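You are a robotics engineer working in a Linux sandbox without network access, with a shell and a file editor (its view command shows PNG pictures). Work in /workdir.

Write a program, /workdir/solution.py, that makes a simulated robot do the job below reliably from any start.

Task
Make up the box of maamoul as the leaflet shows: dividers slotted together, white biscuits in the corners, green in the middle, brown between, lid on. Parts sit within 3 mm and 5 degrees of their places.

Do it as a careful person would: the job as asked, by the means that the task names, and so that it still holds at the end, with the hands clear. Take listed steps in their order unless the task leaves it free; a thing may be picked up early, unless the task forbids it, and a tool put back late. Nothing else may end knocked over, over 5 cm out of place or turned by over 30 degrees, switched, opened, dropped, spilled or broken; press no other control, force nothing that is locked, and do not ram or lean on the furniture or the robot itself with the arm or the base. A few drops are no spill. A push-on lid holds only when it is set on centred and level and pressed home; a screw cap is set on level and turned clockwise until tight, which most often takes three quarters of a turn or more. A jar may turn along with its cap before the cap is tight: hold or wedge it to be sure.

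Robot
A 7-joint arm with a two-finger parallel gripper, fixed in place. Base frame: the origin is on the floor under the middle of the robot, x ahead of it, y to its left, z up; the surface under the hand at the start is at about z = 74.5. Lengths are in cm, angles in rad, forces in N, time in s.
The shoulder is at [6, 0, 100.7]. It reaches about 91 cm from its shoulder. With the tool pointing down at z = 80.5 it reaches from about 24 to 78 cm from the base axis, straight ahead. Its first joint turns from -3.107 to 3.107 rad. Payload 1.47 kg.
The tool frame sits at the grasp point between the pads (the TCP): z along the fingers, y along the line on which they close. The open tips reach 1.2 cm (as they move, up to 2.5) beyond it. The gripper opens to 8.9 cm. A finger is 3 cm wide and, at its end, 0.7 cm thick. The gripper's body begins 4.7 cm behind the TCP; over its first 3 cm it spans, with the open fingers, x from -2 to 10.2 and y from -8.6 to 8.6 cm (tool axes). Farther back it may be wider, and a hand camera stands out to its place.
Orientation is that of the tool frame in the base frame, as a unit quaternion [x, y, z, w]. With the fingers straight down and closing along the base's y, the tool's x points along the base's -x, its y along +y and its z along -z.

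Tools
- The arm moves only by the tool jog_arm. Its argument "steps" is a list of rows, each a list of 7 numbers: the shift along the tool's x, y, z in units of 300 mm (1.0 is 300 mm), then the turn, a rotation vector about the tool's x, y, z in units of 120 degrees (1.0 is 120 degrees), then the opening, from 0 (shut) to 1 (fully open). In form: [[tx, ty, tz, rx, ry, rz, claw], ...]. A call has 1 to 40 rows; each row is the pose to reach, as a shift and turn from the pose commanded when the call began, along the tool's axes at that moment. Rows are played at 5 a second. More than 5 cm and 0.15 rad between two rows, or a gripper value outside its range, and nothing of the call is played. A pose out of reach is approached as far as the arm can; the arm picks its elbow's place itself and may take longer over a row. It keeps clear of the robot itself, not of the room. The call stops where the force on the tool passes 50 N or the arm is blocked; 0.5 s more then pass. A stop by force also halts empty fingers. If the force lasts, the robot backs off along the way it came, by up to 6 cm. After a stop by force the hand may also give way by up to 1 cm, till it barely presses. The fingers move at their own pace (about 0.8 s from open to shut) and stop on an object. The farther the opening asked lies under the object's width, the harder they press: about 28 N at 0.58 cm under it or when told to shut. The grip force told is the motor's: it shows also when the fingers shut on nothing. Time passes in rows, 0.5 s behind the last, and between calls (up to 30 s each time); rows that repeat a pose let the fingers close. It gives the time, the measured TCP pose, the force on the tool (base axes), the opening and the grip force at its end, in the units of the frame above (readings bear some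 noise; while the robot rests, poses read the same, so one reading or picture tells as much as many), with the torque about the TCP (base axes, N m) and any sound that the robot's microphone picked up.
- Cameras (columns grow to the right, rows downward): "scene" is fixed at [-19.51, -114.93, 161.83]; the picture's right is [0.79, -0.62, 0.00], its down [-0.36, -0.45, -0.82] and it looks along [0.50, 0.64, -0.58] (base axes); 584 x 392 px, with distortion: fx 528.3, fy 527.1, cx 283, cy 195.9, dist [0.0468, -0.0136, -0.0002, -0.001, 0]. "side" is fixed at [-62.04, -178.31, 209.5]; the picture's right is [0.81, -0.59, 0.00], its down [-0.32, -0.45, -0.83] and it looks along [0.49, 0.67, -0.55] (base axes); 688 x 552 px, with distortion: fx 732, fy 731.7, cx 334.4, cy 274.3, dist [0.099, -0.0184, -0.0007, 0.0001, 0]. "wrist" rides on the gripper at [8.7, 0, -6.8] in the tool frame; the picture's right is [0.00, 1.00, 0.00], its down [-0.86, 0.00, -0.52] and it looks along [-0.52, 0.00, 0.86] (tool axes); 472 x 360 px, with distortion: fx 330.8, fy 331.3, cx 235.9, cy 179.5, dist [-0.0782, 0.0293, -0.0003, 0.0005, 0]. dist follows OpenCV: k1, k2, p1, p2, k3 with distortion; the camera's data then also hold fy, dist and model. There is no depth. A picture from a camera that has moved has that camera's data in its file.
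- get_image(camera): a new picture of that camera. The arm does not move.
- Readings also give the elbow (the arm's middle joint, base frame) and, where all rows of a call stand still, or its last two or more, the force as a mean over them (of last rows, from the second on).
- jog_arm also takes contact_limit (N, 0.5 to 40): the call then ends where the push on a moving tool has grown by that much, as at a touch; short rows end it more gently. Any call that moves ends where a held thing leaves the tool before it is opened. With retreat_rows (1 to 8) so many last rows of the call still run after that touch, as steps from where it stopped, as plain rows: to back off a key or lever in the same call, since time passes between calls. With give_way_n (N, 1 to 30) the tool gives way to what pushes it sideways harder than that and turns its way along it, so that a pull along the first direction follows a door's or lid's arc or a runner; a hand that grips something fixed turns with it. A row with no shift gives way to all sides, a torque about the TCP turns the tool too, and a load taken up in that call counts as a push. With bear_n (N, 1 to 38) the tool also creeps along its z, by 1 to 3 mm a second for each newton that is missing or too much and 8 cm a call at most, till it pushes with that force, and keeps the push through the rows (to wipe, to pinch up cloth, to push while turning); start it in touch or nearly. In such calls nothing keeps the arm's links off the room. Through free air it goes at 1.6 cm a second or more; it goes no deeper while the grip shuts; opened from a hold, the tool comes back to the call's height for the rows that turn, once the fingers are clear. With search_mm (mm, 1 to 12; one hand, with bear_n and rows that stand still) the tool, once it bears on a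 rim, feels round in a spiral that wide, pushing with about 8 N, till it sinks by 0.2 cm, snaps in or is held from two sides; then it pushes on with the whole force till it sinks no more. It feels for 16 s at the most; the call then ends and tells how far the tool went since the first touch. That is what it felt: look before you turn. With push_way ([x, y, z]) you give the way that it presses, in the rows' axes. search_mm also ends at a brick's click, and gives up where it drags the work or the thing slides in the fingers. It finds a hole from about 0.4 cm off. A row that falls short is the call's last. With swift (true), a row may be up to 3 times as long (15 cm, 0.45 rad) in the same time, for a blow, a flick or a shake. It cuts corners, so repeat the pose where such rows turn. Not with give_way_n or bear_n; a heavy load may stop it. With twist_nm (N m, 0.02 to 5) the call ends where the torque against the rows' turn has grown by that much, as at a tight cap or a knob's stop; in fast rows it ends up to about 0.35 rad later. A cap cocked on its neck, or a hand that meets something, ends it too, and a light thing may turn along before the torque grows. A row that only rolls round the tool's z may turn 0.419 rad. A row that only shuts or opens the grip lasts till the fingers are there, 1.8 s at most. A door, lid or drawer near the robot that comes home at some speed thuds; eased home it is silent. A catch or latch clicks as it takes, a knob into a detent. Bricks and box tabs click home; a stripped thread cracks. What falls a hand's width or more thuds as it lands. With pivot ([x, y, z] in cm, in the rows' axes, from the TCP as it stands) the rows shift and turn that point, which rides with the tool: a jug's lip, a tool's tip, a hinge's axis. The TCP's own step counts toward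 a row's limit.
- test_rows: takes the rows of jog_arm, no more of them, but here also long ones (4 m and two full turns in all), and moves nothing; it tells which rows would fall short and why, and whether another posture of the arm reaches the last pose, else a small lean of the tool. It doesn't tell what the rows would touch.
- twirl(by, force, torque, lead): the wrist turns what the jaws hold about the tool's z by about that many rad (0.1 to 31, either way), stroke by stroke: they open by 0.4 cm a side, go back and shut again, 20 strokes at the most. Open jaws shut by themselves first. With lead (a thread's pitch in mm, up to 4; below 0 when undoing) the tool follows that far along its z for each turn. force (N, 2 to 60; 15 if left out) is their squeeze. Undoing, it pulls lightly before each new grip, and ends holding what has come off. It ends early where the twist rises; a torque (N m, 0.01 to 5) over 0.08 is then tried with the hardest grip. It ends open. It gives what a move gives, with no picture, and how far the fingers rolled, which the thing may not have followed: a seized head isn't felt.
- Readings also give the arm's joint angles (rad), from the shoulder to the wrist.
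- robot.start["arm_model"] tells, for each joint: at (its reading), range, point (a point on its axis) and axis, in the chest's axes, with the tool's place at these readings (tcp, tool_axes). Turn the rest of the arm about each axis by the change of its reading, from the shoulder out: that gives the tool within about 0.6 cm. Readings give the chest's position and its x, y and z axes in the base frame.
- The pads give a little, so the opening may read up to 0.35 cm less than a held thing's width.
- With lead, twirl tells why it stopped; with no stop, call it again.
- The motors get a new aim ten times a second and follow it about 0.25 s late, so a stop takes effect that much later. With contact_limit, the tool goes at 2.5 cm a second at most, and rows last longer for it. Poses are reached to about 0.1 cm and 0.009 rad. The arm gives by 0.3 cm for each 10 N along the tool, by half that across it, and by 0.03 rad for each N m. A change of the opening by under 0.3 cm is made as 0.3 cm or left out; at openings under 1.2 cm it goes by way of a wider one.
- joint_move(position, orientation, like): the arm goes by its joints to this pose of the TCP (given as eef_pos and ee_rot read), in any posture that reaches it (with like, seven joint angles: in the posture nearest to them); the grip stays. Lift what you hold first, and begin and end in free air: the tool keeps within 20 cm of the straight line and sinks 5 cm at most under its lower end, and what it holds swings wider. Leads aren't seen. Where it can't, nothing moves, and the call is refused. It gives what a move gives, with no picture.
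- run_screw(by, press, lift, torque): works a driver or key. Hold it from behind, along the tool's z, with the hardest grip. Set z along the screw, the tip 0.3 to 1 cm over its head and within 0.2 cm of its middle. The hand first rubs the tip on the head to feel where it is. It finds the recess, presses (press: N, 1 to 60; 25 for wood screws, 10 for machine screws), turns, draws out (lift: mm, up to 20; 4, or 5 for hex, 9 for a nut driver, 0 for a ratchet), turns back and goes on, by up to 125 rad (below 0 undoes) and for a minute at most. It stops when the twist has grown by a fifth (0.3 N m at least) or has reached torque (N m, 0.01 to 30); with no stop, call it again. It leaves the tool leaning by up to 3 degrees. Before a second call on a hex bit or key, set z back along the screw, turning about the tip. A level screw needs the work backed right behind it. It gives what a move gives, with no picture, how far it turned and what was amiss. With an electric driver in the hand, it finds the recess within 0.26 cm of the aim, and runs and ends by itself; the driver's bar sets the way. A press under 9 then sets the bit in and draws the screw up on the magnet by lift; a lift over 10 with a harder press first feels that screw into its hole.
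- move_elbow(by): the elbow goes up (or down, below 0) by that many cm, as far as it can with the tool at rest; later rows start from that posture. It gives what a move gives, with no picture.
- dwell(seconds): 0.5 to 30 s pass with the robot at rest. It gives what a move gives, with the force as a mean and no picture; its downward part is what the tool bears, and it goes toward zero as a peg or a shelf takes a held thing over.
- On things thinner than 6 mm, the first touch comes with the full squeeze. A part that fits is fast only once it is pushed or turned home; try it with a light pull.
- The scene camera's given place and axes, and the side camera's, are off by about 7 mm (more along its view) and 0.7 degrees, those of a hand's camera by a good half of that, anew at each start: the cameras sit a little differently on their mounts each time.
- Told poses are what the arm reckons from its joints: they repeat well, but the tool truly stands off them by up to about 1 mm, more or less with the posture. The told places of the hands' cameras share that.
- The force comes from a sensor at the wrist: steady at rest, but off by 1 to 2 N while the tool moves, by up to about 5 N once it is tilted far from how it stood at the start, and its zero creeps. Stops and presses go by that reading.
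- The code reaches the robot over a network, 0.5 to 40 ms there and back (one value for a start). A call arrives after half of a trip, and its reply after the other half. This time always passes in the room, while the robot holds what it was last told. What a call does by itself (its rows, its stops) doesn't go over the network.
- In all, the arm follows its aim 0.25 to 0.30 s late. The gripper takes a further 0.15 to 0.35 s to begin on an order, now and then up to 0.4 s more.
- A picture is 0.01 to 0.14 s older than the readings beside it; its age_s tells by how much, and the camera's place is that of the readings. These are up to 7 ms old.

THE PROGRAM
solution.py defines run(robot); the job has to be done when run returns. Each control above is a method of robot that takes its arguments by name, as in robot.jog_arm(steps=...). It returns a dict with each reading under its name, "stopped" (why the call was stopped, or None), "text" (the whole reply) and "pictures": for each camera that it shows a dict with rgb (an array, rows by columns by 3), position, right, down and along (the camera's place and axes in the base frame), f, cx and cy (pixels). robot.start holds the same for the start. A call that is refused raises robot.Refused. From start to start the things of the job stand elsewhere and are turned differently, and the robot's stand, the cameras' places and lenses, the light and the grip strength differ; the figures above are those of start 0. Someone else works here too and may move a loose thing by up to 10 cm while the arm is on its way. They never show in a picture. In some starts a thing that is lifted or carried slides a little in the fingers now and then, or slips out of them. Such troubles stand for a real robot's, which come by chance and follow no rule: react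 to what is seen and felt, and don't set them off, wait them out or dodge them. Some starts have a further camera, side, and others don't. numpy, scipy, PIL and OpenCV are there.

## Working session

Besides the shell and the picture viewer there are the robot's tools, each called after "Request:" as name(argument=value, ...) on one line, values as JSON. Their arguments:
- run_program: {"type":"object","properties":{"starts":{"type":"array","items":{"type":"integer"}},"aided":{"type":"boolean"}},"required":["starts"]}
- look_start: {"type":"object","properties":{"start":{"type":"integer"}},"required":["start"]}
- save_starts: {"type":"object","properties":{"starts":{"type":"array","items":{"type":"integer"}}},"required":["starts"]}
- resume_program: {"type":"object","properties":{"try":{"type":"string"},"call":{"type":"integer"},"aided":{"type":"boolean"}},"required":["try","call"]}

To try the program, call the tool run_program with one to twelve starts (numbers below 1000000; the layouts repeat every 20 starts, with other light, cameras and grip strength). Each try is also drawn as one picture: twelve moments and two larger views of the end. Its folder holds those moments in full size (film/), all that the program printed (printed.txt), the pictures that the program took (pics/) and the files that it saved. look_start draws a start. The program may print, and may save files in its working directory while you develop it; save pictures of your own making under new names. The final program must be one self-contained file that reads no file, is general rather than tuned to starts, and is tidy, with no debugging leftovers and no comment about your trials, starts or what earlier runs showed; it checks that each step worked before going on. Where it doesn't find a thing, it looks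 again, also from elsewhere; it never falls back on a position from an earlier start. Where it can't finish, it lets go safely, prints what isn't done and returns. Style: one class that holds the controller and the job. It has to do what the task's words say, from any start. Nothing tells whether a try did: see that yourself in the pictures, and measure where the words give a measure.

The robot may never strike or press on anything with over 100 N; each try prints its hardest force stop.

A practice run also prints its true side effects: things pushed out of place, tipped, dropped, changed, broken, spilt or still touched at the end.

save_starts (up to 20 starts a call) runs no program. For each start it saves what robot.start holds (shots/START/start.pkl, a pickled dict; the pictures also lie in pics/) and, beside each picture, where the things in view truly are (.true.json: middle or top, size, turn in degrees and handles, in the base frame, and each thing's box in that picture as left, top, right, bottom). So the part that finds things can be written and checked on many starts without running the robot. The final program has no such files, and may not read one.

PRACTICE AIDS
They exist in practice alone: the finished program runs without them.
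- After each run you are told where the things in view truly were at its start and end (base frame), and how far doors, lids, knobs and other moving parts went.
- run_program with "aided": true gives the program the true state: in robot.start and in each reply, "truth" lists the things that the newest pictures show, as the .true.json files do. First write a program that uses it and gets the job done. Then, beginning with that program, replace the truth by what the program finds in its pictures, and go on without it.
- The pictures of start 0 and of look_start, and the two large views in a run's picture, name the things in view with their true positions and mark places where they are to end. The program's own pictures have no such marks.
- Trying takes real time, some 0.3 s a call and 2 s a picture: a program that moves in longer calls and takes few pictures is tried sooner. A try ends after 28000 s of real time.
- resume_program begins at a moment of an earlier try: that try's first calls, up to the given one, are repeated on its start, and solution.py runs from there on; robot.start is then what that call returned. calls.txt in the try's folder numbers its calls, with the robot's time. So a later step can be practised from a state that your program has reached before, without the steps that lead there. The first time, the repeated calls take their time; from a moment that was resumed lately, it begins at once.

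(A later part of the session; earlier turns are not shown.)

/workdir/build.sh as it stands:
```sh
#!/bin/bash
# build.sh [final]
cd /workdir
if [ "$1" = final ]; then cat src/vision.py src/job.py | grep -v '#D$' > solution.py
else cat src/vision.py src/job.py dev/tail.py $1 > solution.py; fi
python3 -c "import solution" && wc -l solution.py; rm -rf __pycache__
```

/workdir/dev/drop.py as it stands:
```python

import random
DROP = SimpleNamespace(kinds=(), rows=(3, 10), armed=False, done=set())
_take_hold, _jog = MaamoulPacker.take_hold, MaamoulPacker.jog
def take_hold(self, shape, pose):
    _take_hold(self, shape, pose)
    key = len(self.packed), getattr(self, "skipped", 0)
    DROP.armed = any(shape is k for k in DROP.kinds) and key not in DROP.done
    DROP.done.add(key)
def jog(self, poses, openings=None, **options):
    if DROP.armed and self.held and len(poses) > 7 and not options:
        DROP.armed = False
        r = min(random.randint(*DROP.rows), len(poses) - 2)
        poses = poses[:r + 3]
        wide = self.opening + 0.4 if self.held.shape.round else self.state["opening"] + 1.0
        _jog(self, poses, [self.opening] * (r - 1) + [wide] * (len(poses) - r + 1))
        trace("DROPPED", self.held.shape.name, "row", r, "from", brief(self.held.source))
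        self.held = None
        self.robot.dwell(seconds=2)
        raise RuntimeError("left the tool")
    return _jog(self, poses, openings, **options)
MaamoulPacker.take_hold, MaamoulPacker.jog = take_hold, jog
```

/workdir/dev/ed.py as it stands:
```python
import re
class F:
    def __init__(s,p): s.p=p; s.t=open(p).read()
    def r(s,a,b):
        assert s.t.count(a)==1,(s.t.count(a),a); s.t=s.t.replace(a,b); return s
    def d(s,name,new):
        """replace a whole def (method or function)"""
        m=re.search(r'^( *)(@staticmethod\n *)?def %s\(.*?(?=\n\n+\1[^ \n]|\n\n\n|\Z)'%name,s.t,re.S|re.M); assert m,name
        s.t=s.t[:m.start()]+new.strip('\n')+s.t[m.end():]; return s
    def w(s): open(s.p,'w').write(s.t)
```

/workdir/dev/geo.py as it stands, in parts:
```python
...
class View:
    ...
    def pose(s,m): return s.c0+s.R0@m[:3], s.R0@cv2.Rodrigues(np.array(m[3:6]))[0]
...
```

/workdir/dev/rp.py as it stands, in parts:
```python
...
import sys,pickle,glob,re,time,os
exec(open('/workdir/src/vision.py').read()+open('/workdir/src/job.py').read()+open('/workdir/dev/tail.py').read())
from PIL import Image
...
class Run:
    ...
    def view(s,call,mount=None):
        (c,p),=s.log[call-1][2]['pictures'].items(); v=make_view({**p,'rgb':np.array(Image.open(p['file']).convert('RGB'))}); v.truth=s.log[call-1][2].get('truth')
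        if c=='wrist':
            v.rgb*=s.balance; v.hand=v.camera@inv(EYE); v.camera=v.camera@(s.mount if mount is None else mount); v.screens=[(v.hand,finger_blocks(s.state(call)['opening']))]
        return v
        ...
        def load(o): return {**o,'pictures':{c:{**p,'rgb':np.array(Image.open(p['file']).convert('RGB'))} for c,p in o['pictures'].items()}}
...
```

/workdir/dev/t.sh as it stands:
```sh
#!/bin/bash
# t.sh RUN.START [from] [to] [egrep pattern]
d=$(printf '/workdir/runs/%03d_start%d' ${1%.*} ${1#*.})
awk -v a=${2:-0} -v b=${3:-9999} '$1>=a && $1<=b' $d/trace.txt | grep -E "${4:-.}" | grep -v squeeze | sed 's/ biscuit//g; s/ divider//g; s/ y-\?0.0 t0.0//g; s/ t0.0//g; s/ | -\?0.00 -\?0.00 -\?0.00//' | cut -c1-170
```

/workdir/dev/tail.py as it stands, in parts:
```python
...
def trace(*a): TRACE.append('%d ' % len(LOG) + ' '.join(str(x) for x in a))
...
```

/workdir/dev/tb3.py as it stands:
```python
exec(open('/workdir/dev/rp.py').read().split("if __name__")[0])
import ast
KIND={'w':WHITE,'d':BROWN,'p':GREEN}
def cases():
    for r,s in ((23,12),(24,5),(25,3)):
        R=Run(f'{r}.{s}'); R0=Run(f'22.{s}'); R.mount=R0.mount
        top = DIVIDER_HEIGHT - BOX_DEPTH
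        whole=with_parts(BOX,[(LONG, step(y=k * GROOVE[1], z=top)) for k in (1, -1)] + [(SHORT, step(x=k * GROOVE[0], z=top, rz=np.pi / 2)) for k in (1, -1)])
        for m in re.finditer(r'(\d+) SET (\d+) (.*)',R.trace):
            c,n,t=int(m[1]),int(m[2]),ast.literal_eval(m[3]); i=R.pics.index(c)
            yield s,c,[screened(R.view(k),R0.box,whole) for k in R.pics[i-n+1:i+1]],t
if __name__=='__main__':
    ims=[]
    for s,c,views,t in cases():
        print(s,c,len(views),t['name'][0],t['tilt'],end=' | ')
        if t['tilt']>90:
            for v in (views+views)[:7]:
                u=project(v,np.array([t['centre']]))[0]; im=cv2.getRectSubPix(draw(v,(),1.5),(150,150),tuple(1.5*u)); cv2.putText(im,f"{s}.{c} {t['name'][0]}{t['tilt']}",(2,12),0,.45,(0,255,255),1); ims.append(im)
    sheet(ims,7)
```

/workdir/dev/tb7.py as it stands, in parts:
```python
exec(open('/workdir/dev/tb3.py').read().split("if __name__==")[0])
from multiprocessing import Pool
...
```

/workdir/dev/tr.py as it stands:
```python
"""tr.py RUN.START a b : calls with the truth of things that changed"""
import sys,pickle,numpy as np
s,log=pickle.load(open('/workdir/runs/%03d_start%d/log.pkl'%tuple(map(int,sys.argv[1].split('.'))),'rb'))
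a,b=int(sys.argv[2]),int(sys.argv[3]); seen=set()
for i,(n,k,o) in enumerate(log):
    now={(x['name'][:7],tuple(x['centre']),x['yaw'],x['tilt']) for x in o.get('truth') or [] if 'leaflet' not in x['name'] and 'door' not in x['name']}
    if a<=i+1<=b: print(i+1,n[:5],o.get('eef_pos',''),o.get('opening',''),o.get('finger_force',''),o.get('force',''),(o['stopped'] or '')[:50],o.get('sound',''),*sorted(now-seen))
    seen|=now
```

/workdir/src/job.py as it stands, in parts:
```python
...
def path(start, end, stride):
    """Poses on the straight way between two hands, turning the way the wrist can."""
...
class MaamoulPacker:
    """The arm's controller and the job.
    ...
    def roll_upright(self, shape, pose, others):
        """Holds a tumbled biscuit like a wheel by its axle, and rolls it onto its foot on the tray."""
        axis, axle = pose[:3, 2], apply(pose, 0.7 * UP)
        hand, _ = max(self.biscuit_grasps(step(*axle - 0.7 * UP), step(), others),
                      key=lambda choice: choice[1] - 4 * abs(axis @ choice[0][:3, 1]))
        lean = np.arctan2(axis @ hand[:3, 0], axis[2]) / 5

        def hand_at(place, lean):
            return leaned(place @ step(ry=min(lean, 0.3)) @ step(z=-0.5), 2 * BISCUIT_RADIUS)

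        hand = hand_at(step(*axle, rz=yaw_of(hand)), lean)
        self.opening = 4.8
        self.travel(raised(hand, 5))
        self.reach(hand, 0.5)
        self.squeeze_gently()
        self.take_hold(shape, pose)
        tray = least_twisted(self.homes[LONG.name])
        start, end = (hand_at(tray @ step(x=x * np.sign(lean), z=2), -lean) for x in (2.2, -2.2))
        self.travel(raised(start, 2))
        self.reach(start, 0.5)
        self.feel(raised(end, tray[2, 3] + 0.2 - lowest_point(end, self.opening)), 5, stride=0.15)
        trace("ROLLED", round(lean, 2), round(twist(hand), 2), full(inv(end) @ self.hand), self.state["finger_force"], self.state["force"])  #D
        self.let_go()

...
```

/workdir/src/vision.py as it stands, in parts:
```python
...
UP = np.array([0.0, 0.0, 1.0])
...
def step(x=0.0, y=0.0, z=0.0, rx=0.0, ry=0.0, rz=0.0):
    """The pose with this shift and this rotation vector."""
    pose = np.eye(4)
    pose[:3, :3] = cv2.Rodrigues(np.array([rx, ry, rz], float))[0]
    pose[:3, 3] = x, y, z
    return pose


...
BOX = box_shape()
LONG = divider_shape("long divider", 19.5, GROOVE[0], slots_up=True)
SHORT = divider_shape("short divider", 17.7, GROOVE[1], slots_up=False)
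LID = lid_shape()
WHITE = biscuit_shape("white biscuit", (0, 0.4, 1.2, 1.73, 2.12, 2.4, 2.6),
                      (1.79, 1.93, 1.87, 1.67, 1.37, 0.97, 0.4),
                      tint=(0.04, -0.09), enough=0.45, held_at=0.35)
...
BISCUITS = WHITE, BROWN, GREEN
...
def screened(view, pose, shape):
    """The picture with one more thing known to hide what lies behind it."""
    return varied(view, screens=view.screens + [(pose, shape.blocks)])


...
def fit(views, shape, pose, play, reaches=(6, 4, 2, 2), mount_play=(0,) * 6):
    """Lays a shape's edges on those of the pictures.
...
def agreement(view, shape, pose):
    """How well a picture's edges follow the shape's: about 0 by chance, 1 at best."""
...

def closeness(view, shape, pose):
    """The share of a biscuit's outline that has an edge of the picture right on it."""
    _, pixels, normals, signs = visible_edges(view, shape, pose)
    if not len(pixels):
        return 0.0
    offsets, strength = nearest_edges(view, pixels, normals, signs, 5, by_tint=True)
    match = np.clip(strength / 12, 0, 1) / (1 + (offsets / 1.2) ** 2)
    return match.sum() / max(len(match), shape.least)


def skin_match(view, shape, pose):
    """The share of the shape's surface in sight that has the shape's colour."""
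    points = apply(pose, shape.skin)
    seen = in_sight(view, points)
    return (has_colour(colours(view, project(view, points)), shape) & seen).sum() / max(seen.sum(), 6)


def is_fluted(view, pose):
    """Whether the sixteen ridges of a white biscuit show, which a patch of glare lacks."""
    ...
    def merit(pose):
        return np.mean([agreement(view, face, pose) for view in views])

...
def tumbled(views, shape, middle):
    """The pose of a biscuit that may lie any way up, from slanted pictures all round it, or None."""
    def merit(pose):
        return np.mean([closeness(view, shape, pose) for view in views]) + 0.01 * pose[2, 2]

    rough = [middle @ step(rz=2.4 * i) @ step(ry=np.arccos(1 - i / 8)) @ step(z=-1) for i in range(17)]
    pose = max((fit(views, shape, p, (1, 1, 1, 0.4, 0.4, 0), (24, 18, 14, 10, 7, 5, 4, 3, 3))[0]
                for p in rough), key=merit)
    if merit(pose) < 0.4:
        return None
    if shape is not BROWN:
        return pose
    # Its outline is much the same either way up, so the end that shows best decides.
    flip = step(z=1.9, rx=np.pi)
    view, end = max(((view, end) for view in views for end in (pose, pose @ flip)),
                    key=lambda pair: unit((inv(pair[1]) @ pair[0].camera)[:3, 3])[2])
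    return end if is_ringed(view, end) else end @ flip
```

```bash
cd /workdir && cp keep/solution_019.py solution.py; bash dev/t.sh 26.12 0 9999 'TUMBLED|ROLLED|TROUBLE|DONE|FAILED'
```

```text
19 TUMBLED 8 (38.86 36.43 75.26) (38.79 36.35 75.61 y-1.4 t17.9) [([38.7, 36.5, 76.4], 16)]
31 ROLLED 0.06 1.6 (-0.09 -0.00 -1.19 | 0.05 0.08 0.09) 1.5 [0.2, 0.7, -0.1]
51 TUMBLED 8 (35.12 39.20 75.26) (35.15 39.13 75.11 y137.7 t1.5) [([35.2, 39.1, 76.0], 0)]
77 DONE brown
91 TUMBLED 5 (43.21 40.60 75.20) (43.53 40.22 76.98 y143.4 t87.9) [([44.6, 38.7, 76.2], 112), ([42.7, 40.9, 76.9], 90)]
106 ROLLED -0.31 -1.51 (0.22 0.01 -0.80 | -0.10 0.14 0.35) 1.7 [-1.2, -0.7, 1.5]
123 TUMBLED 6 (38.02 42.24 75.57) (38.21 42.21 75.49 y-127.5 t13.5) [([38.1, 42.1, 76.4], 13)]
150 ROLLED -0.05 -0.8 (0.03 -0.01 -1.26 | 0.06 0.12 -0.05) 1.1 [-1.2, -0.5, 0.6]
168 TUMBLED 7 (37.44 41.53 75.25) (37.49 41.43 75.11 y-0.0 t2.0) [([37.6, 41.4, 76.0], 0)]
187 DONE brown
200 TUMBLED 5 (45.03 38.33 75.04) (45.35 37.99 76.62 y137.9 t79.4) [([44.6, 38.7, 76.2], 112)]
215 ROLLED 0.35 1.59 (-0.25 -0.02 -0.83 | 0.02 0.03 -0.08) 1.9 [0.7, 0.6, 0.1]
235 TUMBLED 8 (34.29 38.36 75.25) (34.42 37.64 75.46 y102.2 t56.0) [([34.4, 38.2, 76.3], 0)]
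244 ROLLED 0.2 0.79 (-0.20 -0.01 -1.03 | -0.02 0.02 0.06) 6.2 [0.7, 0.8, 0.4]
264 TUMBLED 8 (35.09 39.11 75.20) (35.11 38.98 75.10 y-0.0 t2.8) [([35.2, 39.0, 76.3], 0)]
295 DONE white
312 TUMBLED 8 (27.54 42.14 75.42) (27.68 42.48 75.79 y1.4 t19.8) [([27.6, 42.0, 76.9], 23)]
326 ROLLED -0.07 0.0 (0.04 0.02 -1.21 | 0.24 -0.08 -0.05) 0.9 [-0.1, -1.2, 1.1]
343 TUMBLED 6 (37.98 42.19 75.25) (38.12 42.12 75.11 y-169.5 t7.3) [([38.1, 42.0, 76.3], 0)]
348 TROUBLE the fingers met something on their way (38.32 42.51 78.14 y52.7 t0.2) [0.6, 0.3, 0.5]
366 TUMBLED 6 (38.00 42.14 75.17) (38.15 41.52 75.44 y100.2 t54.5) [([38.1, 42.0, 76.3], 0)]
368 TROUBLE the fingers met something on their way (37.88 42.43 78.21 y104.3 t11.1) [0.1, 0.5, 0.8]
384 TUMBLED 6 (37.94 42.25 75.39) (38.07 42.09 75.09 y53.7 t3.0) [([38.1, 42.0, 76.3], 0)]
426 DONE white
440 TUMBLED 6 (28.17 49.45 75.72) (28.43 49.64 77.73 y38.8 t27.9) [([28.0, 49.3, 76.4], 150)]
443 TROUBLE the fingers met something on their way (27.39 49.01 79.71 y31.6 t30.3) [0.5, 0.6, 0.7]
462 TUMBLED 6 (28.07 49.55 75.50) (28.44 49.66 77.72 y38.9 t28.1) [([28.0, 49.3, 76.4], 150)]
474 ROLLED 0.59 1.29 (-0.27 -0.02 -0.38 | 0.01 0.09 0.00) 0.2 [0.9, 0.3, 0.3]
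492 TUMBLED 6 (28.00 49.82 75.46) (28.41 49.97 77.70 y-145.7 t33.4) [([28.0, 49.5, 76.5], 144)]
495 TROUBLE the fingers met something on their way (27.77 48.90 79.67 y66.0 t29.7) [0.6, 0.1, 1.3]
511 TUMBLED 6 (27.98 50.09 75.40) (28.44 50.37 77.60 y-97.7 t39.8) [([28.0, 49.7, 76.4], 138)]
534 ROLLED 0.61 1.39 (-0.21 -0.04 -0.39 | -0.03 -0.09 -0.07) 0.4 [0.7, 0.5, 1.2]
554 TUMBLED 8 (35.54 38.83 75.17) (35.42 38.46 77.28 y97.7 t64.2) [([35.4, 39.6, 76.6], 116)]
567 ROLLED 0.4 0.79 (-0.26 0.04 -0.69 | 0.05 0.04 0.03) 0.1 [0.7, 0.5, 0.8]
589 TUMBLED 8 (35.44 39.37 75.12) (35.97 39.26 75.36 y178.1 t48.2) [([35.5, 39.3, 76.3], 0)]
607 ROLLED -0.17 -1.11 (0.17 0.02 -1.08 | -0.04 0.18 0.12) 2.1 [0.5, 0.6, 0.4]
624 TUMBLED 6 (37.88 41.96 75.19) (38.07 41.95 75.13 y-169.1 t14.3) [([38.0, 41.8, 76.3], 0)]
647 ROLLED -0.05 -0.6 (0.10 0.03 -1.11 | 0.06 -0.03 -0.05) 1.9 [0.1, 0.2, 1.4]
664 TUMBLED 6 (37.90 42.06 75.30) (38.19 41.37 75.49 y109.0 t61.0) [([38.0, 41.9, 76.3], 0)]
666 TROUBLE the fingers met something on their way (37.89 42.40 78.16 y109.9 t12.1) [0.2, 0.5, 0.7]
666 FAILED a white could not be put in its place
673 TROUBLE it found no way there; nothing moved (35.77 47.43 94.59 y-71.6 t17.1) [0.4, 0.1, 0.6]
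690 TUMBLED 6 (34.73 50.42 75.21) (34.79 50.34 75.09 y137.2 t2.6) [([34.9, 50.3, 76.1], 0)]
716 DONE green
```

```bash
cd /workdir
cat > dev/tb8.py <<'E'
exec(open('/workdir/dev/tb3.py').read().split("if __name__==")[0])
from multiprocessing import Pool
cv2.setNumThreads(1)
def cases2(name,base):
    R=Run(name); R0=Run(base); R.mount=R0.mount; kind=None
    for l in R.trace.split('\n'):
        m=re.match(r'(\d+) found (\w+) biscuit',l)
        if m: kind={'white':'w','brown':'d','green':'p'}[m[2]]; over=int(m[1])
        m=re.match(r'(\d+) TUMBLED (\d+) \((\S+) (\S+) (\S+).*? (\[\(.*)',l)
        if m:
            c,n=int(m[1]),int(m[2]); i=R.pics.index(c); mid=np.array([float(m[k]) for k in (3,4,5)])+1.3*UP; t=min(ast.literal_eval(m[6]),key=lambda t:norm(mid-t[0]))
            yield name,c,[screened(R.view(k),R0.box,BOX) for k in [over]+R.pics[i-n+2:i+1]],dict(name=kind,centre=t[0],tilt=t[1],mid=mid)
def work(c):
    s,call,views,t=c; shape=KIND[t['name'][0]]; mid=step(*t.get('mid',np.add(t['centre'],[.2,-.2,0])))
    P=[fit(views,shape,mid@step(rz=2.4*i)@step(ry=np.arccos(1-i/8))@step(z=-1),(1,1,1,.4,.4,0),(24,18,14,10,7,5,4,3,3))[0] for i in range(17)]
    sc=lambda p:(np.mean([closeness(v,shape,p) for v in views]),np.mean([agreement(v,shape,p) for v in views]),np.mean([is_fluted(v,p) for v in views]),np.degrees(np.arccos(p[2,2])))
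    S=[sc(p) for p in P]; f=lambda x:'%.2f %.2f %.1f %3.0f'%x
    up=sc(fit(views,shape,step(*mid[:2,3],75.1),(1,1,0,0,0,0),(14,10,7,5,4,3))[0])
    return f"{s}.{call} w{t['tilt']}: up {f(up)} | good {f(max([x for x in S if abs(x[3]-t['tilt'])<15]+[(0,)*4]))} | bad {f(max([x for x in S if abs(x[3]-t['tilt'])>25]+[(0,)*4]))}"
if __name__=='__main__':
    C=sorted([c for c in list(cases())+list(cases2('26.12','22.12')) if c[3]['name'][0]=='w'],key=lambda c:c[3]['tilt'])
    with Pool() as p: print('\n'.join(p.map(work,C)).replace(' 0.',' .'))
E
OMP_NUM_THREADS=1 python3 dev/tb8.py
```

```text
5.46 w0: up .57 .80 1.0   0 | good .64 .81 1.0   6 | bad .61 .77 .2  66
5.52 w0: up .65 .78 1.0   0 | good .76 .80 1.0   5 | bad .67 .79 .5 163
3.65 w0: up .41 .74 .9   0 | good .53 .74 1.0   2 | bad .49 .73 .1  97
26.12.235 w0: up .54 .82 1.0   0 | good .55 .82 1.0   5 | bad .56 .79 .2  52
26.12.264 w0: up .56 .85 1.0   0 | good .57 .84 1.0   3 | bad .56 .78 .0  52
26.12.343 w0: up .53 .78 1.0   0 | good .54 .78 1.0   8 | bad .54 .73 .0  62
26.12.366 w0: up .56 .79 1.0   0 | good .57 .79 1.0   8 | bad .59 .70 .2  54
26.12.384 w0: up .54 .78 1.0   0 | good .56 .79 1.0   5 | bad .56 .75 .3  49
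26.12.589 w0: up .56 .85 1.0   0 | good .57 .84 1.0   4 | bad .58 .79 .0  48
26.12.624 w0: up .54 .82 1.0   0 | good .54 .81 1.0   4 | bad .56 .75 .0  58
26.12.664 w0: up .54 .80 1.0   0 | good .56 .80 1.0   5 | bad .57 .74 .2  59
5.19 w16: up .30 .34 .6   0 | good .56 .63 1.0  13 | bad .52 .58 .6  88
26.12.312 w23: up .26 .45 .4   0 | good .67 .80 .9  20 | bad .60 .70 .0  89
5.34 w24: up .42 .74 .6   0 | good .57 .80 1.0  13 | bad .53 .71 .0  51
12.34 w26: up .22 .38 .3   0 | good .64 .81 .9  23 | bad .54 .68 .0  85
3.19 w32: up .19 .22 .0   0 | good .54 .81 .9  26 | bad .53 .74 .3  61
12.46 w112: up .16 .19 .2   0 | good .50 .53 .8 113 | bad .48 .57 .4  61
26.12.200 w112: up .23 .43 .2   0 | good .47 .68 .8 100 | bad .46 .57 .4  27
26.12.554 w116: up .18 .34 .1   0 | good .59 .84 .4 116 | bad .48 .68 .1 156
12.19 w138: up .24 .15 .0   0 | good .72 .66 .1 141 | bad .50 .49 .3  43
3.35 w138: up .24 .20 .0   0 | good .60 .75 .3 143 | bad .51 .55 .0  79
3.50 w138: up .21 .14 .0   0 | good .60 .75 .4 138 | bad .55 .59 .0  33
26.12.511 w138: up .29 .35 .0   0 | good .62 .84 .5 140 | bad .51 .76 .3  18
26.12.492 w144: up .25 .31 .2   0 | good .64 .85 .7 147 | bad .51 .76 .3  17
12.61 w149: up .23 .20 .3   0 | good .63 .85 .6 151 | bad .52 .71 .6 105
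26.12.440 w150: up .24 .27 .3   0 | good .63 .86 .3 152 | bad .52 .75 .3  17
26.12.462 w150: up .24 .27 .3   0 | good .63 .86 .5 152 | bad .51 .70 .2 111
```

```bash
cd /workdir && python3 - <<'E'
import sys,re; sys.path.insert(0,'dev')
from ed import F
v=F('src/vision.py')
a=v.t.index('def closeness('); b=v.t.index('def skin_match('); v.t=v.t[:a]+v.t[b:]
v.r('''        return np.mean([closeness(view, shape, pose) for view in views]) + 0.01 * pose[2, 2]
''','''        return np.mean([agreement(view, shape, pose) + 0.15 * (shape is WHITE and is_fluted(view, pose))
                        for view in views]) + 0.01 * pose[2, 2]
''')
v.r('if merit(pose) < 0.4:','if merit(pose) < 0.5:')
v.w()
j=F('src/job.py')
j.r('''        start, end = (hand_at(tray @ step(x=x * np.sign(lean), z=2), -lean) for x in (2.2, -2.2))
''','''        way = np.clip(12 * lean, -4, 4)
        start, end = (hand_at(tray @ step(x=share * way, z=2), -lean) for share in (0.8, -0.2))
''').w()
E
cat > dev/tb9.py <<'E'
exec(open('/workdir/dev/tb8.py').read().split("def work")[0])
def work(c):
    s,call,views,t=c; shape=KIND[t['name'][0]]; p=tumbled(views,shape,step(*t.get('mid',np.add(t['centre'],[.2,-.2,0]))))
    got=-99 if p is None else round(np.degrees(np.arccos(p[2,2])))
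    return f"{t['name'][0]}{t['tilt']}:{got}"+(f'<<<{s}.{call}' if abs(got-t['tilt'])>12 else '')
with Pool() as p: print(*sorted(p.map(work,list(cases())+list(cases2('26.12','22.12')))))
E
OMP_NUM_THREADS=1 python3 dev/tb9.py
```

```text
d0:1 d0:1 d0:2 d0:2 d0:3 d0:3 d0:3 d0:3 d0:4 d101:102 d13:13 d13:14 d16:17 d16:18 d16:18 d49:48 d90:89 p0:3 p0:3 p151:155 p27:18 w0:2 w0:2 w0:3 w0:5 w0:5 w0:5 w0:6 w0:6 w0:6 w0:7 w0:9 w112:100 w112:114 w116:116 w138:136 w138:140 w138:141 w138:142 w144:147 w149:151 w150:152 w150:152 w16:13 w23:20 w24:13 w26:23 w32:26
```

```bash
cd /workdir; sed 's/random.randint(\*DROP.rows)/random.randint(*((4, 10) if self.held.shape.round else (3, 6)))/' dev/drop.py > dev/x9.py && cat >> dev/x9.py <<'E'
DROP.kinds = (LONG, SHORT, LID) + BISCUITS
_pack = MaamoulPacker.pack
def pack(self, shape, seat, **k):
    try: _pack(self, shape, seat, **k); trace("DONE", shape.name)
    except (RuntimeError, LookupError) as e:
        trace("FAILED", e)
        if not shape.round or k: raise
MaamoulPacker.pack = pack
print = lambda t: trace("PRINT", t[:60]) if "Traceback" not in t else __import__("builtins").print(t)
E
cat > dev/sm.py <<'E'
"""sm.py RUN: one token per event"""
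import sys,glob,re
for d in sorted(glob.glob('/workdir/runs/%03d_*'%int(sys.argv[1]))):
    out=[]
    for l in open(d+'/trace.txt'):
        w=l.split()+['']*3; k=w[1]
        if k=='TUMBLED': m=re.findall(r'\], (\d+)\)',l); out.append('t'+('/'.join(m) or re.findall(r' t([\d.]+)\)',l)[-1])+('?' if 'False' in l else ''))
        elif k=='TROUBLE': out.append(w[0]+':'+('SLIP' if 'left the tool' in l else '_'.join(l.split('(')[0].split()[3:7])))
        elif k=='DONE': out.append(w[2][0].upper()+' |')
        elif k=='FAILED': out.append(w[0]+' **'+' '.join(w[2:])+'** |')
        elif k in('FALLEN','STOOD','ROLLED','STOPPED'): out.append(k.lower())
    print(d[14:],*out)
E
./build.sh dev/x9.py
```

```text
1318 solution.py
```

Request:
run_program(starts=[0,3,7,10,12,15], aided=true)

```text
start 0: the program ran to its end; ended at 1993 s after 1011 calls; force stops 0; side effects: none; picture: runs/027_start0/film.png
truly, at the start (base frame, cm): inlaid box middle [47.3, -21.8, 76.8], turned -90.0 degrees; long divider middle [48.4, 0.3, 76.3], turned 1.0 degrees; short divider middle [47.1, -41.5, 76.3], turned -8.0 degrees; long divider middle [48.5, -4.5, 76.3], turned 1.0 degrees; short divider middle [46.5, -46.0, 76.3], turned -8.0 degrees; walnut maamoul middle [40.6, 18.4, 76.3], turned -89.0 degrees; walnut maamoul middle [40.7, 12.4, 76.3], turned -52.0 degrees; walnut maamoul middle [48.1, 18.5, 76.3], turned -15.0 degrees; walnut maamoul middle [55.6, 18.6, 76.3], turned 22.0 degrees; date maamoul middle [40.8, 6.4, 76.0], turned -89.0 degrees; date maamoul middle [48.2, 12.5, 76.0], turned -52.0 degrees; date maamoul middle [47.0, 5.3, 76.0], turned -123.0 degrees; date maamoul middle [55.7, 12.6, 76.0], turned 22.0 degrees; pistachio maamoul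 middle [56.7, 4.8, 76.1], turned -99.0 degrees; inlaid box lid middle [44.8, -58.5, 76.6], turned -8.0 degrees; maamoul tray middle [48.3, 7.3, 75.1], turned -89.0 degrees
truly, at the end (base frame, cm): inlaid box middle [47.8, -22.1, 76.8], turned -90.0 degrees; long divider middle [44.9, -22.1, 76.4], turned -90.0 degrees; short divider middle [47.8, -25.3, 76.4], turned 0.0 degrees; long divider middle [50.8, -22.1, 76.4], turned -90.0 degrees; short divider middle [47.9, -18.9, 76.4], turned 0.0 degrees; walnut maamoul middle [53.6, -15.6, 76.4], turned 164.0 degrees; walnut maamoul middle [53.7, -28.5, 76.4], turned -143.0 degrees; walnut maamoul middle [42.1, -28.3, 76.4], turned -32.0 degrees; walnut maamoul middle [42.1, -15.8, 76.4], turned 2.0 degrees; date maamoul middle [47.8, -15.7, 76.1], turned -16.0 degrees; date maamoul middle [47.8, -28.5, 76.1], turned -179.0 degrees; date maamoul middle [53.6, -22.1, 76.1], turned -132.0 degrees; date maamoul middle [42.0, -22.0, 76.1], turned 2.0 degrees; pistachio maamoul middle [47.9, -22.0, 76.2], turned -169.0 degrees; inlaid box lid middle [44.9, -53.6, 77.1], turned 4.0 degrees

start 3: the program ran to its end; ended at 193 s after 90 calls; force stops 0; side effects: none; picture: runs/027_start3/film.png
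truly, at the start (base frame, cm): inlaid box middle [47.4, 6.6, 76.8], turned -109.0 degrees; long divider middle [49.5, 30.2, 76.3], turned 0.0 degrees; short divider middle [45.9, -12.9, 76.3], turned 5.0 degrees; long divider middle [49.5, 25.4, 76.3], turned 0.0 degrees; short divider middle [46.3, -17.5, 76.3], turned 5.0 degrees; walnut maamoul middle [42.0, 48.4, 76.3], turned -90.0 degrees; walnut maamoul middle [42.0, 42.4, 76.3], turned -53.0 degrees; walnut maamoul middle [49.5, 48.4, 76.3], turned -16.0 degrees; walnut maamoul middle [57.0, 48.4, 76.3], turned 21.0 degrees; date maamoul middle [42.0, 36.4, 76.0], turned -90.0 degrees; date maamoul middle [49.5, 42.4, 76.0], turned -53.0 degrees; date maamoul middle [49.5, 36.4, 76.0], turned -16.0 degrees; date maamoul middle [57.0, 42.4, 76.0], turned 21.0 degrees; pistachio maamoul middle [57.0, 36.4, 76.1], turned -90.0 degrees; inlaid box lid middle [47.4, -30.0, 76.6], turned 5.0 degrees; divider tray middle [47.0, -25.0, 75.1], turned -85.0 degrees
truly, at the end (base frame, cm): inlaid box middle [47.2, 6.0, 76.8], turned -109.0 degrees; long divider middle [49.5, 30.2, 76.3], turned 0.0 degrees; short divider middle [45.9, -12.9, 76.3], turned 5.0 degrees; long divider middle [49.3, 20.1, 75.3], turned -4.0 degrees; short divider middle [46.3, -17.5, 76.3], turned 5.0 degrees; walnut maamoul middle [42.0, 48.4, 76.3], turned -90.0 degrees; walnut maamoul middle [42.0, 42.4, 76.3], turned -53.0 degrees; walnut maamoul middle [49.5, 48.4, 76.3], turned -16.0 degrees; walnut maamoul middle [57.0, 48.4, 76.3], turned 21.0 degrees; date maamoul middle [42.0, 36.4, 76.0], turned -90.0 degrees; date maamoul middle [49.5, 42.4, 76.0], turned -53.0 degrees; date maamoul middle [49.5, 36.4, 76.0], turned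 -16.0 degrees; date maamoul middle [57.0, 42.4, 76.0], turned 21.0 degrees; pistachio maamoul middle [57.0, 36.4, 76.1], turned -90.0 degrees; inlaid box lid middle [47.4, -30.0, 76.6], turned 5.0 degrees; maamoul tray middle [49.5, 37.2, 75.1], turned -90.0 degrees

start 7: the program ran to its end; ended at 396 s after 193 calls; force stops 0; side effects: none; picture: runs/027_start7/film.png
truly, at the start (base frame, cm): inlaid box middle [52.3, -0.9, 76.8], turned -94.0 degrees; long divider middle [49.5, 20.2, 76.3], turned 0.0 degrees; short divider middle [47.6, -19.3, 76.3], turned -6.0 degrees; long divider middle [49.5, 15.4, 76.3], turned 0.0 degrees; short divider middle [47.2, -23.9, 76.3], turned -6.0 degrees; walnut maamoul middle [42.0, 38.4, 76.3], turned -90.0 degrees; walnut maamoul middle [42.0, 32.4, 76.3], turned -53.0 degrees; walnut maamoul middle [49.5, 38.4, 76.3], turned -16.0 degrees; walnut maamoul middle [57.0, 38.4, 76.3], turned 21.0 degrees; date maamoul middle [42.0, 26.4, 76.0], turned -90.0 degrees; date maamoul middle [48.1, 32.6, 76.0], turned 1.0 degrees; date maamoul middle [49.5, 26.4, 76.0], turned -16.0 degrees; date maamoul middle [57.0, 32.4, 76.0], turned 21.0 degrees; pistachio maamoul middle [57.0, 26.4, 76.1], turned -90.0 degrees; inlaid box lid middle [45.9, -36.4, 76.6], turned -6.0 degrees; maamoul tray middle [49.5, 27.2, 75.1], turned -90.0 degrees
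truly, at the end (base frame, cm): inlaid box middle [52.3, -0.8, 76.8], turned -94.0 degrees; long divider middle [49.4, -0.6, 76.4], turned 86.0 degrees; short divider middle [49.1, -13.8, 74.7], turned 1.0 degrees; long divider middle [55.2, -1.0, 76.4], turned 86.0 degrees; short divider middle [47.2, -23.9, 76.3], turned -6.0 degrees; walnut maamoul middle [42.0, 38.4, 76.3], turned -90.0 degrees; walnut maamoul middle [42.0, 32.4, 76.3], turned -53.0 degrees; walnut maamoul middle [49.5, 38.4, 76.3], turned -16.0 degrees; walnut maamoul middle [57.0, 38.4, 76.3], turned 21.0 degrees; date maamoul middle [42.0, 26.4, 76.0], turned -90.0 degrees; date maamoul middle [48.1, 32.6, 76.0], turned 1.0 degrees; date maamoul middle [49.5, 26.4, 76.0], turned -16.0 degrees; date maamoul middle [57.0, 32.4, 76.0], turned 21.0 degrees; pistachio maamoul middle [57.0, 26.4, 76.1], turned -90.0 degrees; inlaid box lid middle [45.9, -36.4, 76.6], turned -6.0 degrees; divider tray middle [46.4, -31.5, 75.1], turned -96.0 degrees

start 10: the program ran to its end; ended at 2248 s after 1239 calls; force stops 1, the hardest at 50 N; side effects: none; picture: runs/027_start10/film.png
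truly, at the start (base frame, cm): inlaid box middle [50.4, 39.1, 76.8], turned -46.0 degrees; long divider middle [35.8, 57.0, 76.3], turned 45.0 degrees; short divider middle [64.6, 24.9, 76.3], turned 35.0 degrees; long divider middle [39.2, 53.6, 76.3], turned 45.0 degrees; short divider middle [67.3, 21.1, 76.3], turned 35.0 degrees; walnut maamoul middle [17.7, 64.5, 76.3], turned -45.0 degrees; walnut maamoul middle [21.9, 60.3, 76.3], turned -8.0 degrees; walnut maamoul middle [23.0, 69.8, 76.3], turned 29.0 degrees; walnut maamoul middle [28.3, 75.1, 76.3], turned 66.0 degrees; date maamoul middle [26.1, 56.0, 76.0], turned -45.0 degrees; date maamoul middle [27.2, 65.6, 76.0], turned -8.0 degrees; date maamoul middle [31.4, 61.3, 76.0], turned 29.0 degrees; date maamoul middle [32.5, 70.9, 76.0], turned 66.0 degrees; pistachio maamoul middle [38.6, 67.3, 76.1], turned 111.0 degrees; inlaid box lid middle [74.6, 10.9, 76.6], turned 35.0 degrees; maamoul tray middle [30.9, 61.9, 75.1], turned -45.0 degrees
truly, at the end (base frame, cm): inlaid box middle [50.5, 38.9, 76.8], turned -45.0 degrees; long divider middle [48.4, 36.9, 76.4], turned -45.0 degrees; short divider middle [52.8, 36.7, 76.4], turned 45.0 degrees; long divider middle [52.6, 41.0, 76.4], turned -45.0 degrees; short divider middle [48.3, 41.2, 76.4], turned 45.0 degrees; walnut maamoul middle [50.0, 47.6, 76.4], turned 14.0 degrees; walnut maamoul middle [59.2, 38.6, 76.4], turned -96.0 degrees; walnut maamoul middle [22.9, 70.3, 76.3], turned 31.0 degrees; walnut maamoul middle [28.3, 75.1, 76.3], turned 66.0 degrees; date maamoul middle [38.8, 46.5, 76.2], turned -95.0 degrees; date maamoul middle [54.7, 43.0, 76.1], turned -37.0 degrees; date maamoul middle [55.1, 34.4, 76.1], turned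 -107.0 degrees; date maamoul middle [32.5, 70.9, 76.0], turned 66.0 degrees; pistachio maamoul middle [50.5, 38.8, 76.2], turned 30.0 degrees; inlaid box lid middle [74.8, 10.6, 76.6], turned 35.0 degrees

start 12: the program ran to its end; ended at 241 s after 124 calls; force stops 0; side effects: none; picture: runs/027_start12/film.png
truly, at the start (base frame, cm): inlaid box middle [51.1, 27.4, 76.8], turned -47.0 degrees; long divider middle [33.4, 41.1, 76.3], turned 46.0 degrees; short divider middle [64.8, 13.2, 76.3], turned 31.0 degrees; long divider middle [36.9, 37.8, 76.3], turned 46.0 degrees; short divider middle [67.1, 9.3, 76.3], turned 31.0 degrees; walnut maamoul middle [15.2, 48.5, 76.3], turned -44.0 degrees; walnut maamoul middle [19.5, 44.3, 76.3], turned -7.0 degrees; walnut maamoul middle [20.4, 53.9, 76.3], turned 30.0 degrees; walnut maamoul middle [25.6, 59.2, 76.3], turned 67.0 degrees; date maamoul middle [23.7, 40.1, 76.0], turned -44.0 degrees; date maamoul middle [24.7, 49.7, 76.0], turned -7.0 degrees; date maamoul middle [29.0, 45.5, 76.0], turned 30.0 degrees; date maamoul middle [29.9, 55.0, 76.0], turned 67.0 degrees; pistachio maamoul middle [34.2, 50.8, 76.1], turned -44.0 degrees; inlaid box lid middle [73.6, -1.5, 76.6], turned 31.0 degrees; maamoul tray middle [28.4, 46.0, 75.1], turned -44.0 degrees
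truly, at the end (base frame, cm): inlaid box middle [51.1, 27.3, 76.8], turned -47.0 degrees; long divider middle [53.3, 29.3, 76.4], turned -47.0 degrees; short divider middle [64.8, 13.2, 76.3], turned 31.0 degrees; long divider middle [40.8, 34.0, 74.7], turned 44.0 degrees; short divider middle [67.1, 9.3, 76.3], turned 31.0 degrees; walnut maamoul middle [15.2, 48.5, 76.3], turned -44.0 degrees; walnut maamoul middle [19.5, 44.3, 76.3], turned -7.0 degrees; walnut maamoul middle [20.4, 53.9, 76.3], turned 30.0 degrees; walnut maamoul middle [25.6, 59.2, 76.3], turned 67.0 degrees; date maamoul middle [23.8, 40.1, 76.0], turned -44.0 degrees; date maamoul middle [24.7, 49.7, 76.0], turned -7.0 degrees; date maamoul middle [29.0, 45.5, 76.0], turned 30.0 degrees; date maamoul middle [29.9, 55.0, 76.0], turned 67.0 degrees; pistachio maamoul middle [34.2, 50.8, 76.1], turned -44.0 degrees; inlaid box lid middle [73.6, -1.5, 76.6], turned 31.0 degrees

start 15: the program ran to its end; ended at 408 s after 211 calls; force stops 0; side effects: none; picture: runs/027_start15/film.png
truly, at the start (base frame, cm): inlaid box middle [54.1, 29.1, 76.8], turned -38.0 degrees; long divider middle [34.5, 41.1, 76.3], turned 46.0 degrees; short divider middle [63.1, 13.3, 76.3], turned 44.0 degrees; long divider middle [38.0, 37.8, 76.3], turned 46.0 degrees; short divider middle [66.4, 10.0, 76.3], turned 44.0 degrees; walnut maamoul middle [16.2, 48.4, 76.3], turned -44.0 degrees; walnut maamoul middle [20.5, 44.2, 76.3], turned -7.0 degrees; walnut maamoul middle [21.4, 53.8, 76.3], turned 30.0 degrees; walnut maamoul middle [26.6, 59.2, 76.3], turned 67.0 degrees; date maamoul middle [24.9, 40.0, 76.0], turned -44.0 degrees; date maamoul middle [25.7, 49.6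, 76.0], turned -7.0 degrees; date maamoul middle [30.1, 45.4, 76.0], turned 30.0 degrees; date maamoul middle [30.9, 55.0, 76.0], turned 67.0 degrees; pistachio maamoul middle [35.3, 50.8, 76.1], turned -44.0 degrees; inlaid box lid middle [75.1, 1.0, 76.6], turned 44.0 degrees; maamoul tray middle [29.5, 46.0, 75.1], turned -44.0 degrees
truly, at the end (base frame, cm): inlaid box middle [54.2, 29.3, 76.8], turned -38.0 degrees; long divider middle [52.4, 27.0, 76.4], turned 142.0 degrees; short divider middle [61.3, 17.6, 75.8], turned 47.0 degrees; long divider middle [56.0, 31.6, 76.4], turned -38.0 degrees; short divider middle [66.3, 10.0, 76.3], turned 44.0 degrees; walnut maamoul middle [17.0, 47.7, 76.3], turned -44.0 degrees; walnut maamoul middle [21.3, 43.5, 76.3], turned -7.0 degrees; walnut maamoul middle [22.2, 53.1, 76.3], turned 30.0 degrees; walnut maamoul middle [27.5, 58.4, 76.3], turned 67.0 degrees; date maamoul middle [25.6, 39.3, 76.0], turned -44.0 degrees; date maamoul middle [26.5, 48.9, 76.0], turned -7.0 degrees; date maamoul middle [30.8, 44.7, 76.0], turned 30.0 degrees; date maamoul middle [31.8, 54.2, 76.0], turned 67.0 degrees; pistachio maamoul middle [36.1, 50.1, 76.1], turned -44.0 degrees; inlaid box lid middle [75.1, 1.0, 76.6], turned 44.0 degrees
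```

```bash
cd /workdir && cp keep/solution_019.py solution.py; python3 dev/sm.py 27
```

```text
027_start0 32:SLIP L | 69:SLIP L | 106:SLIP fallen stood 126:short_divider_is_not fallen stood S | 179:SLIP fallen stood 199:short_divider_is_not fallen stood S | 260:SLIP t0 W | t0 321:SLIP t114 rolled t0 rolled t0 W | t0 459:SLIP t180 rolled t0 W | t0 561:SLIP t136 rolled t138 rolled t0 W | 662:brown_biscuit_is_not 680:SLIP t0 B | t0 751:SLIP t0 B | t0 812:SLIP t0 B | t0 868:SLIP t0 B | 914:SLIP t0 G | 961:SLIP 969:lid_is_not_where 977:lid_is_not_where 985:lid_is_not_where 993:lid_is_not_where 1001:lid_is_not_where 1009:lid_is_not_where 1009 **a lid could not be put in its place   ** | stopped
027_start10 31:SLIP L | 68:SLIP fallen stood L | 128:SLIP S | 168:SLIP 180:short_divider_is_not S | 226:SLIP t0 W | t180 289:SLIP t168 rolled 339:1_steps_farther_than t180 rolled t138 rolled t0 W | t0 445:1_steps_farther_than t0 464:1_steps_farther_than t0 483:1_steps_farther_than t0 502:1_steps_farther_than t0 521:1_steps_farther_than t0 540:1_steps_farther_than t0 559:1_steps_farther_than 559 **a white biscuit could not be put in its place   ** | t0 575:1_steps_farther_than t0 593:1_steps_farther_than t0 611:1_steps_farther_than t0 629:1_steps_farther_than t0 647:1_steps_farther_than t0 665:1_steps_farther_than t0 683:1_steps_farther_than 683 **a white biscuit could not be put in its place   ** | 697:SLIP t0/0 B | t0 766:SLIP t0 B | 804:1_steps_farther_than 809:1_steps_farther_than 814:1_steps_farther_than 819:1_steps_farther_than 824:1_steps_farther_than 829:1_steps_farther_than 834:1_steps_farther_than 834 **a brown biscuit could not be put in its place   ** | 837:1_steps_farther_than 842:1_steps_farther_than 847:1_steps_farther_than 852:1_steps_farther_than 857:1_steps_farther_than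 862:1_steps_farther_than 867:1_steps_farther_than 867 **a brown biscuit could not be put in its place   ** | 880:SLIP t0 G | 922:does_not_show_in 924:does_not_show_in 926:does_not_show_in 928:does_not_show_in 930:does_not_show_in 932:does_not_show_in 934:does_not_show_in 934 **a white biscuit could not be put in its place   ** | 934:white_biscuit_could_not 940:does_not_show_in 942:does_not_show_in 944:does_not_show_in 946:does_not_show_in 948:does_not_show_in 950:does_not_show_in 952:does_not_show_in 952 **a white biscuit could not be put in its place   ** | 952:white_biscuit_could_not 958:does_not_show_in 960:does_not_show_in 962:does_not_show_in 964:does_not_show_in 966:does_not_show_in 968:does_not_show_in 970:does_not_show_in 970 **a white biscuit could not be put in its place   ** | 970:white_biscuit_could_not W | 978:does_not_show_in 980:does_not_show_in 982:does_not_show_in 984:does_not_show_in 986:does_not_show_in 988:does_not_show_in 990:does_not_show_in 990 **a white biscuit could not be put in its place   ** | 990:white_biscuit_could_not 996:does_not_show_in 998:does_not_show_in 1000:does_not_show_in 1002:does_not_show_in 1004:does_not_show_in 1006:does_not_show_in 1008:does_not_show_in 1008 **a white biscuit could not be put in its place   ** | 1008:white_biscuit_could_not 1014:does_not_show_in 1016:does_not_show_in 1018:does_not_show_in 1020:does_not_show_in 1022:does_not_show_in 1024:does_not_show_in 1026:does_not_show_in 1026 **a white biscuit could not be put in its place   ** | 1026:white_biscuit_could_not 1032:does_not_show_in 1034:does_not_show_in 1036:does_not_show_in 1038:does_not_show_in 1040:does_not_show_in 1042:does_not_show_in 1044:does_not_show_in 1044 **a white biscuit could not be put in its place   ** | 1044:white_biscuit_could_not 1050:does_not_show_in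 1052:does_not_show_in 1054:does_not_show_in 1056:does_not_show_in 1058:does_not_show_in 1060:does_not_show_in 1062:does_not_show_in 1062 **a white biscuit could not be put in its place   ** | 1062:white_biscuit_could_not W | 1070:does_not_show_in 1072:does_not_show_in 1074:does_not_show_in 1076:does_not_show_in 1078:does_not_show_in 1080:does_not_show_in 1082:does_not_show_in 1082 **a white biscuit could not be put in its place   ** | 1082:white_biscuit_could_not 1088:does_not_show_in 1090:does_not_show_in 1092:does_not_show_in 1094:does_not_show_in 1096:does_not_show_in 1098:does_not_show_in 1100:does_not_show_in 1100 **a white biscuit could not be put in its place   ** | 1100:white_biscuit_could_not 1106:does_not_show_in 1108:does_not_show_in 1110:does_not_show_in 1112:does_not_show_in 1114:does_not_show_in 1116:does_not_show_in 1118:does_not_show_in 1118 **a white biscuit could not be put in its place   ** | 1118:white_biscuit_could_not 1124:does_not_show_in 1126:does_not_show_in 1128:does_not_show_in 1130:does_not_show_in 1132:does_not_show_in 1134:does_not_show_in 1136:does_not_show_in 1136 **a white biscuit could not be put in its place   ** | 1136:white_biscuit_could_not 1142:does_not_show_in 1144:does_not_show_in 1146:does_not_show_in 1148:does_not_show_in 1150:does_not_show_in 1152:does_not_show_in 1154:does_not_show_in 1154 **a white biscuit could not be put in its place   ** | 1154:white_biscuit_could_not 1160:does_not_show_in 1162:does_not_show_in 1164:does_not_show_in 1166:does_not_show_in 1168:does_not_show_in 1170:does_not_show_in 1172:does_not_show_in 1172 **a white biscuit could not be put in its place   ** | 1172:white_biscuit_could_not 1178:does_not_show_in 1180:does_not_show_in 1182:does_not_show_in 1184:does_not_show_in 1186:does_not_show_in 1188:does_not_show_in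 1190:does_not_show_in 1190 **a white biscuit could not be put in its place   ** | 1190:white_biscuit_could_not 1196:does_not_show_in 1198:does_not_show_in 1200:does_not_show_in 1202:does_not_show_in 1204:does_not_show_in 1206:does_not_show_in 1208:does_not_show_in 1208 **a white biscuit could not be put in its place   ** | 1208:white_biscuit_could_not 1208 **a lid could not be put in its place   ** | stopped
027_start12 32:SLIP fallen 41:fingers_met_something_on fallen 50:fingers_met_something_on fallen 59:fingers_met_something_on L | 123 **no long divider is to be seen   ** | stopped
027_start15 31:SLIP L | 68:SLIP fallen 78:fingers_missed_the_long fallen stood L | 131:SLIP 144:fingers_met_something_on 157:fingers_met_something_on 170:fingers_met_something_on 183:fingers_met_something_on 196:fingers_met_something_on 209:fingers_met_something_on 209 **a short divider could not be put in its place   ** | stopped
027_start3 31:SLIP fallen 42:fingers_met_something_on fallen 51:fingers_met_something_on fallen 60:fingers_met_something_on fallen 69:fingers_met_something_on fallen 78:fingers_met_something_on fallen 88:fingers_met_something_on 88 **a long divider could not be put in its place   ** | stopped
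027_start7 31:SLIP fallen stood L | 84:SLIP fallen stood L | 136:SLIP fallen 145:fingers_met_something_on fallen 154:fingers_met_something_on fallen 163:fingers_met_something_on fallen 173:fingers_met_something_on fallen 182:fingers_met_something_on fallen 191:fingers_met_something_on 191 **a short divider could not be put in its place   ** | stopped
```

```bash
cd /workdir
sed -i "s/    print(d\[14:\],\*out)/    import itertools; print(d[14:],*[next(g)+(lambda n:'x%d'%(n+1)*(n>0))(len(list(g))) for k,g in itertools.groupby(out,lambda o:o.split(':')[-1])][:70])/" dev/sm.py
bash dev/t.sh 27.10 800 805; bash dev/t.sh 27.10 335 340; python3 dev/tr.py 27.10 799 805 | cut -c1-150; python3 - <<'E'
import pickle,numpy as np
s,log=pickle.load(open('runs/027_start10/log.pkl','rb'))
for i,(n,k,o) in enumerate(log):
    if o.get('stopped') and 'passed' in o['stopped']: print(i+1,o['stopped'][:150],o['eef_pos'])
E
grep -m1 'farther' runs/027_start10/trace.txt; bash dev/t.sh 27.10 68 110 'FALLEN|PINCH|REST|ROLL|STOOD'
```

```text
801 box (50.41 38.87 79.19 y-45.2) 0.79
801 seated brown (0.02 -0.02 0.00) 0.89
801 DONE brown
803 found brown [('(32.35 70.86 74.88)', 0.95)]
804 TROUBLE row 1 steps farther than a row can; nothing moved (31.81 65.92 90.26 y-9.9 t0.9) [0.4, 0.2, -0.5]
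804 PRINT Trouble with a brown: row 1 steps farther than a row
339 TROUBLE row 1 steps farther than a row can; nothing moved (37.58 55.65 84.79 y59.9 t17.2) [0.0, -0.2, -0.1]
339 PRINT Trouble with a white: row 1 steps farther than a row
799 jog_a [54.56, 43.08, 85.33] 4.26 0.1 [0.1, 0.0, -0.4]  
800 jog_a [53.5, 38.74, 85.59] 4.26 0.1 [-0.1, -0.1, -0.2]  
801 get_i      
802 jog_a [28.9, 62.96, 99.0] 8.89 0.1 [0.2, -0.1, -0.1]  
803 get_i      
804 jog_a [31.82, 65.99, 90.26] 8.89 0.0 [0.4, 0.2, -0.5]  
805 jog_a [43.15, 31.92, 85.76] 8.89 0.2 [0.1, 0.0, -0.2]  
86 stopped in row 1: the force on the tool passed its limit at 50 N (the readings are from after the stop); the commanded pose is now the measured one [49.71, 46.82, 79.97]
339 TROUBLE row 1 steps farther than a row can; nothing moved (37.58 55.65 84.79 y59.9 t17.2) [0.0, -0.2, -0.1]
76 FALLEN (37.73 52.84 76.19 | 4.76 -6.41 -148.40) (0.00 0.00 1.65 | 0.00 -0.00 180.00) [0.85, 0.9, 0.82]
78 PINCHED (-0.03 -0.01 -0.00 | -0.03 0.10 0.07) 2.55 [-0.1, 0.0, 0.0]
81 RESTING (0.05 -0.02 0.19 | 0.03 0.13 -0.03) 2.55 [0.0, -0.1, 0.7]
82 ROLL 0.1 2.55 [-0.1, -0.2, 3.9] [0.04, 0.12, 0.0]  [21.11, 17.41, 119.52]
83 ROLL 0.2 2.55 [-0.9, -2.2, 7.6] [0.06, 0.16, 0.03]  [21.4, 16.09, 120.48]
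84 ROLL 0.3 2.51 [-1.2, -1.8, 11.0] [0.15, 0.18, 0.09]  [21.69, 14.9, 121.09]
85 ROLL 0.4 2.43 [-1.4, -0.9, 13.7] [0.2, 0.04, 0.02]  [22.39, 13.48, 121.49]
86 ROLL 0.5 0.34 [-0.7, -0.2, 0.5] [-0.02, -0.06, -0.04] stopped in row 1: the force on the tool passed its [23.18, 12.6, 121.51]
88 STOOD (0.02 0.12 -1.22 | -0.09 -0.22 -0.03) 0.34 [0.0, 0.2, 0.4]
```

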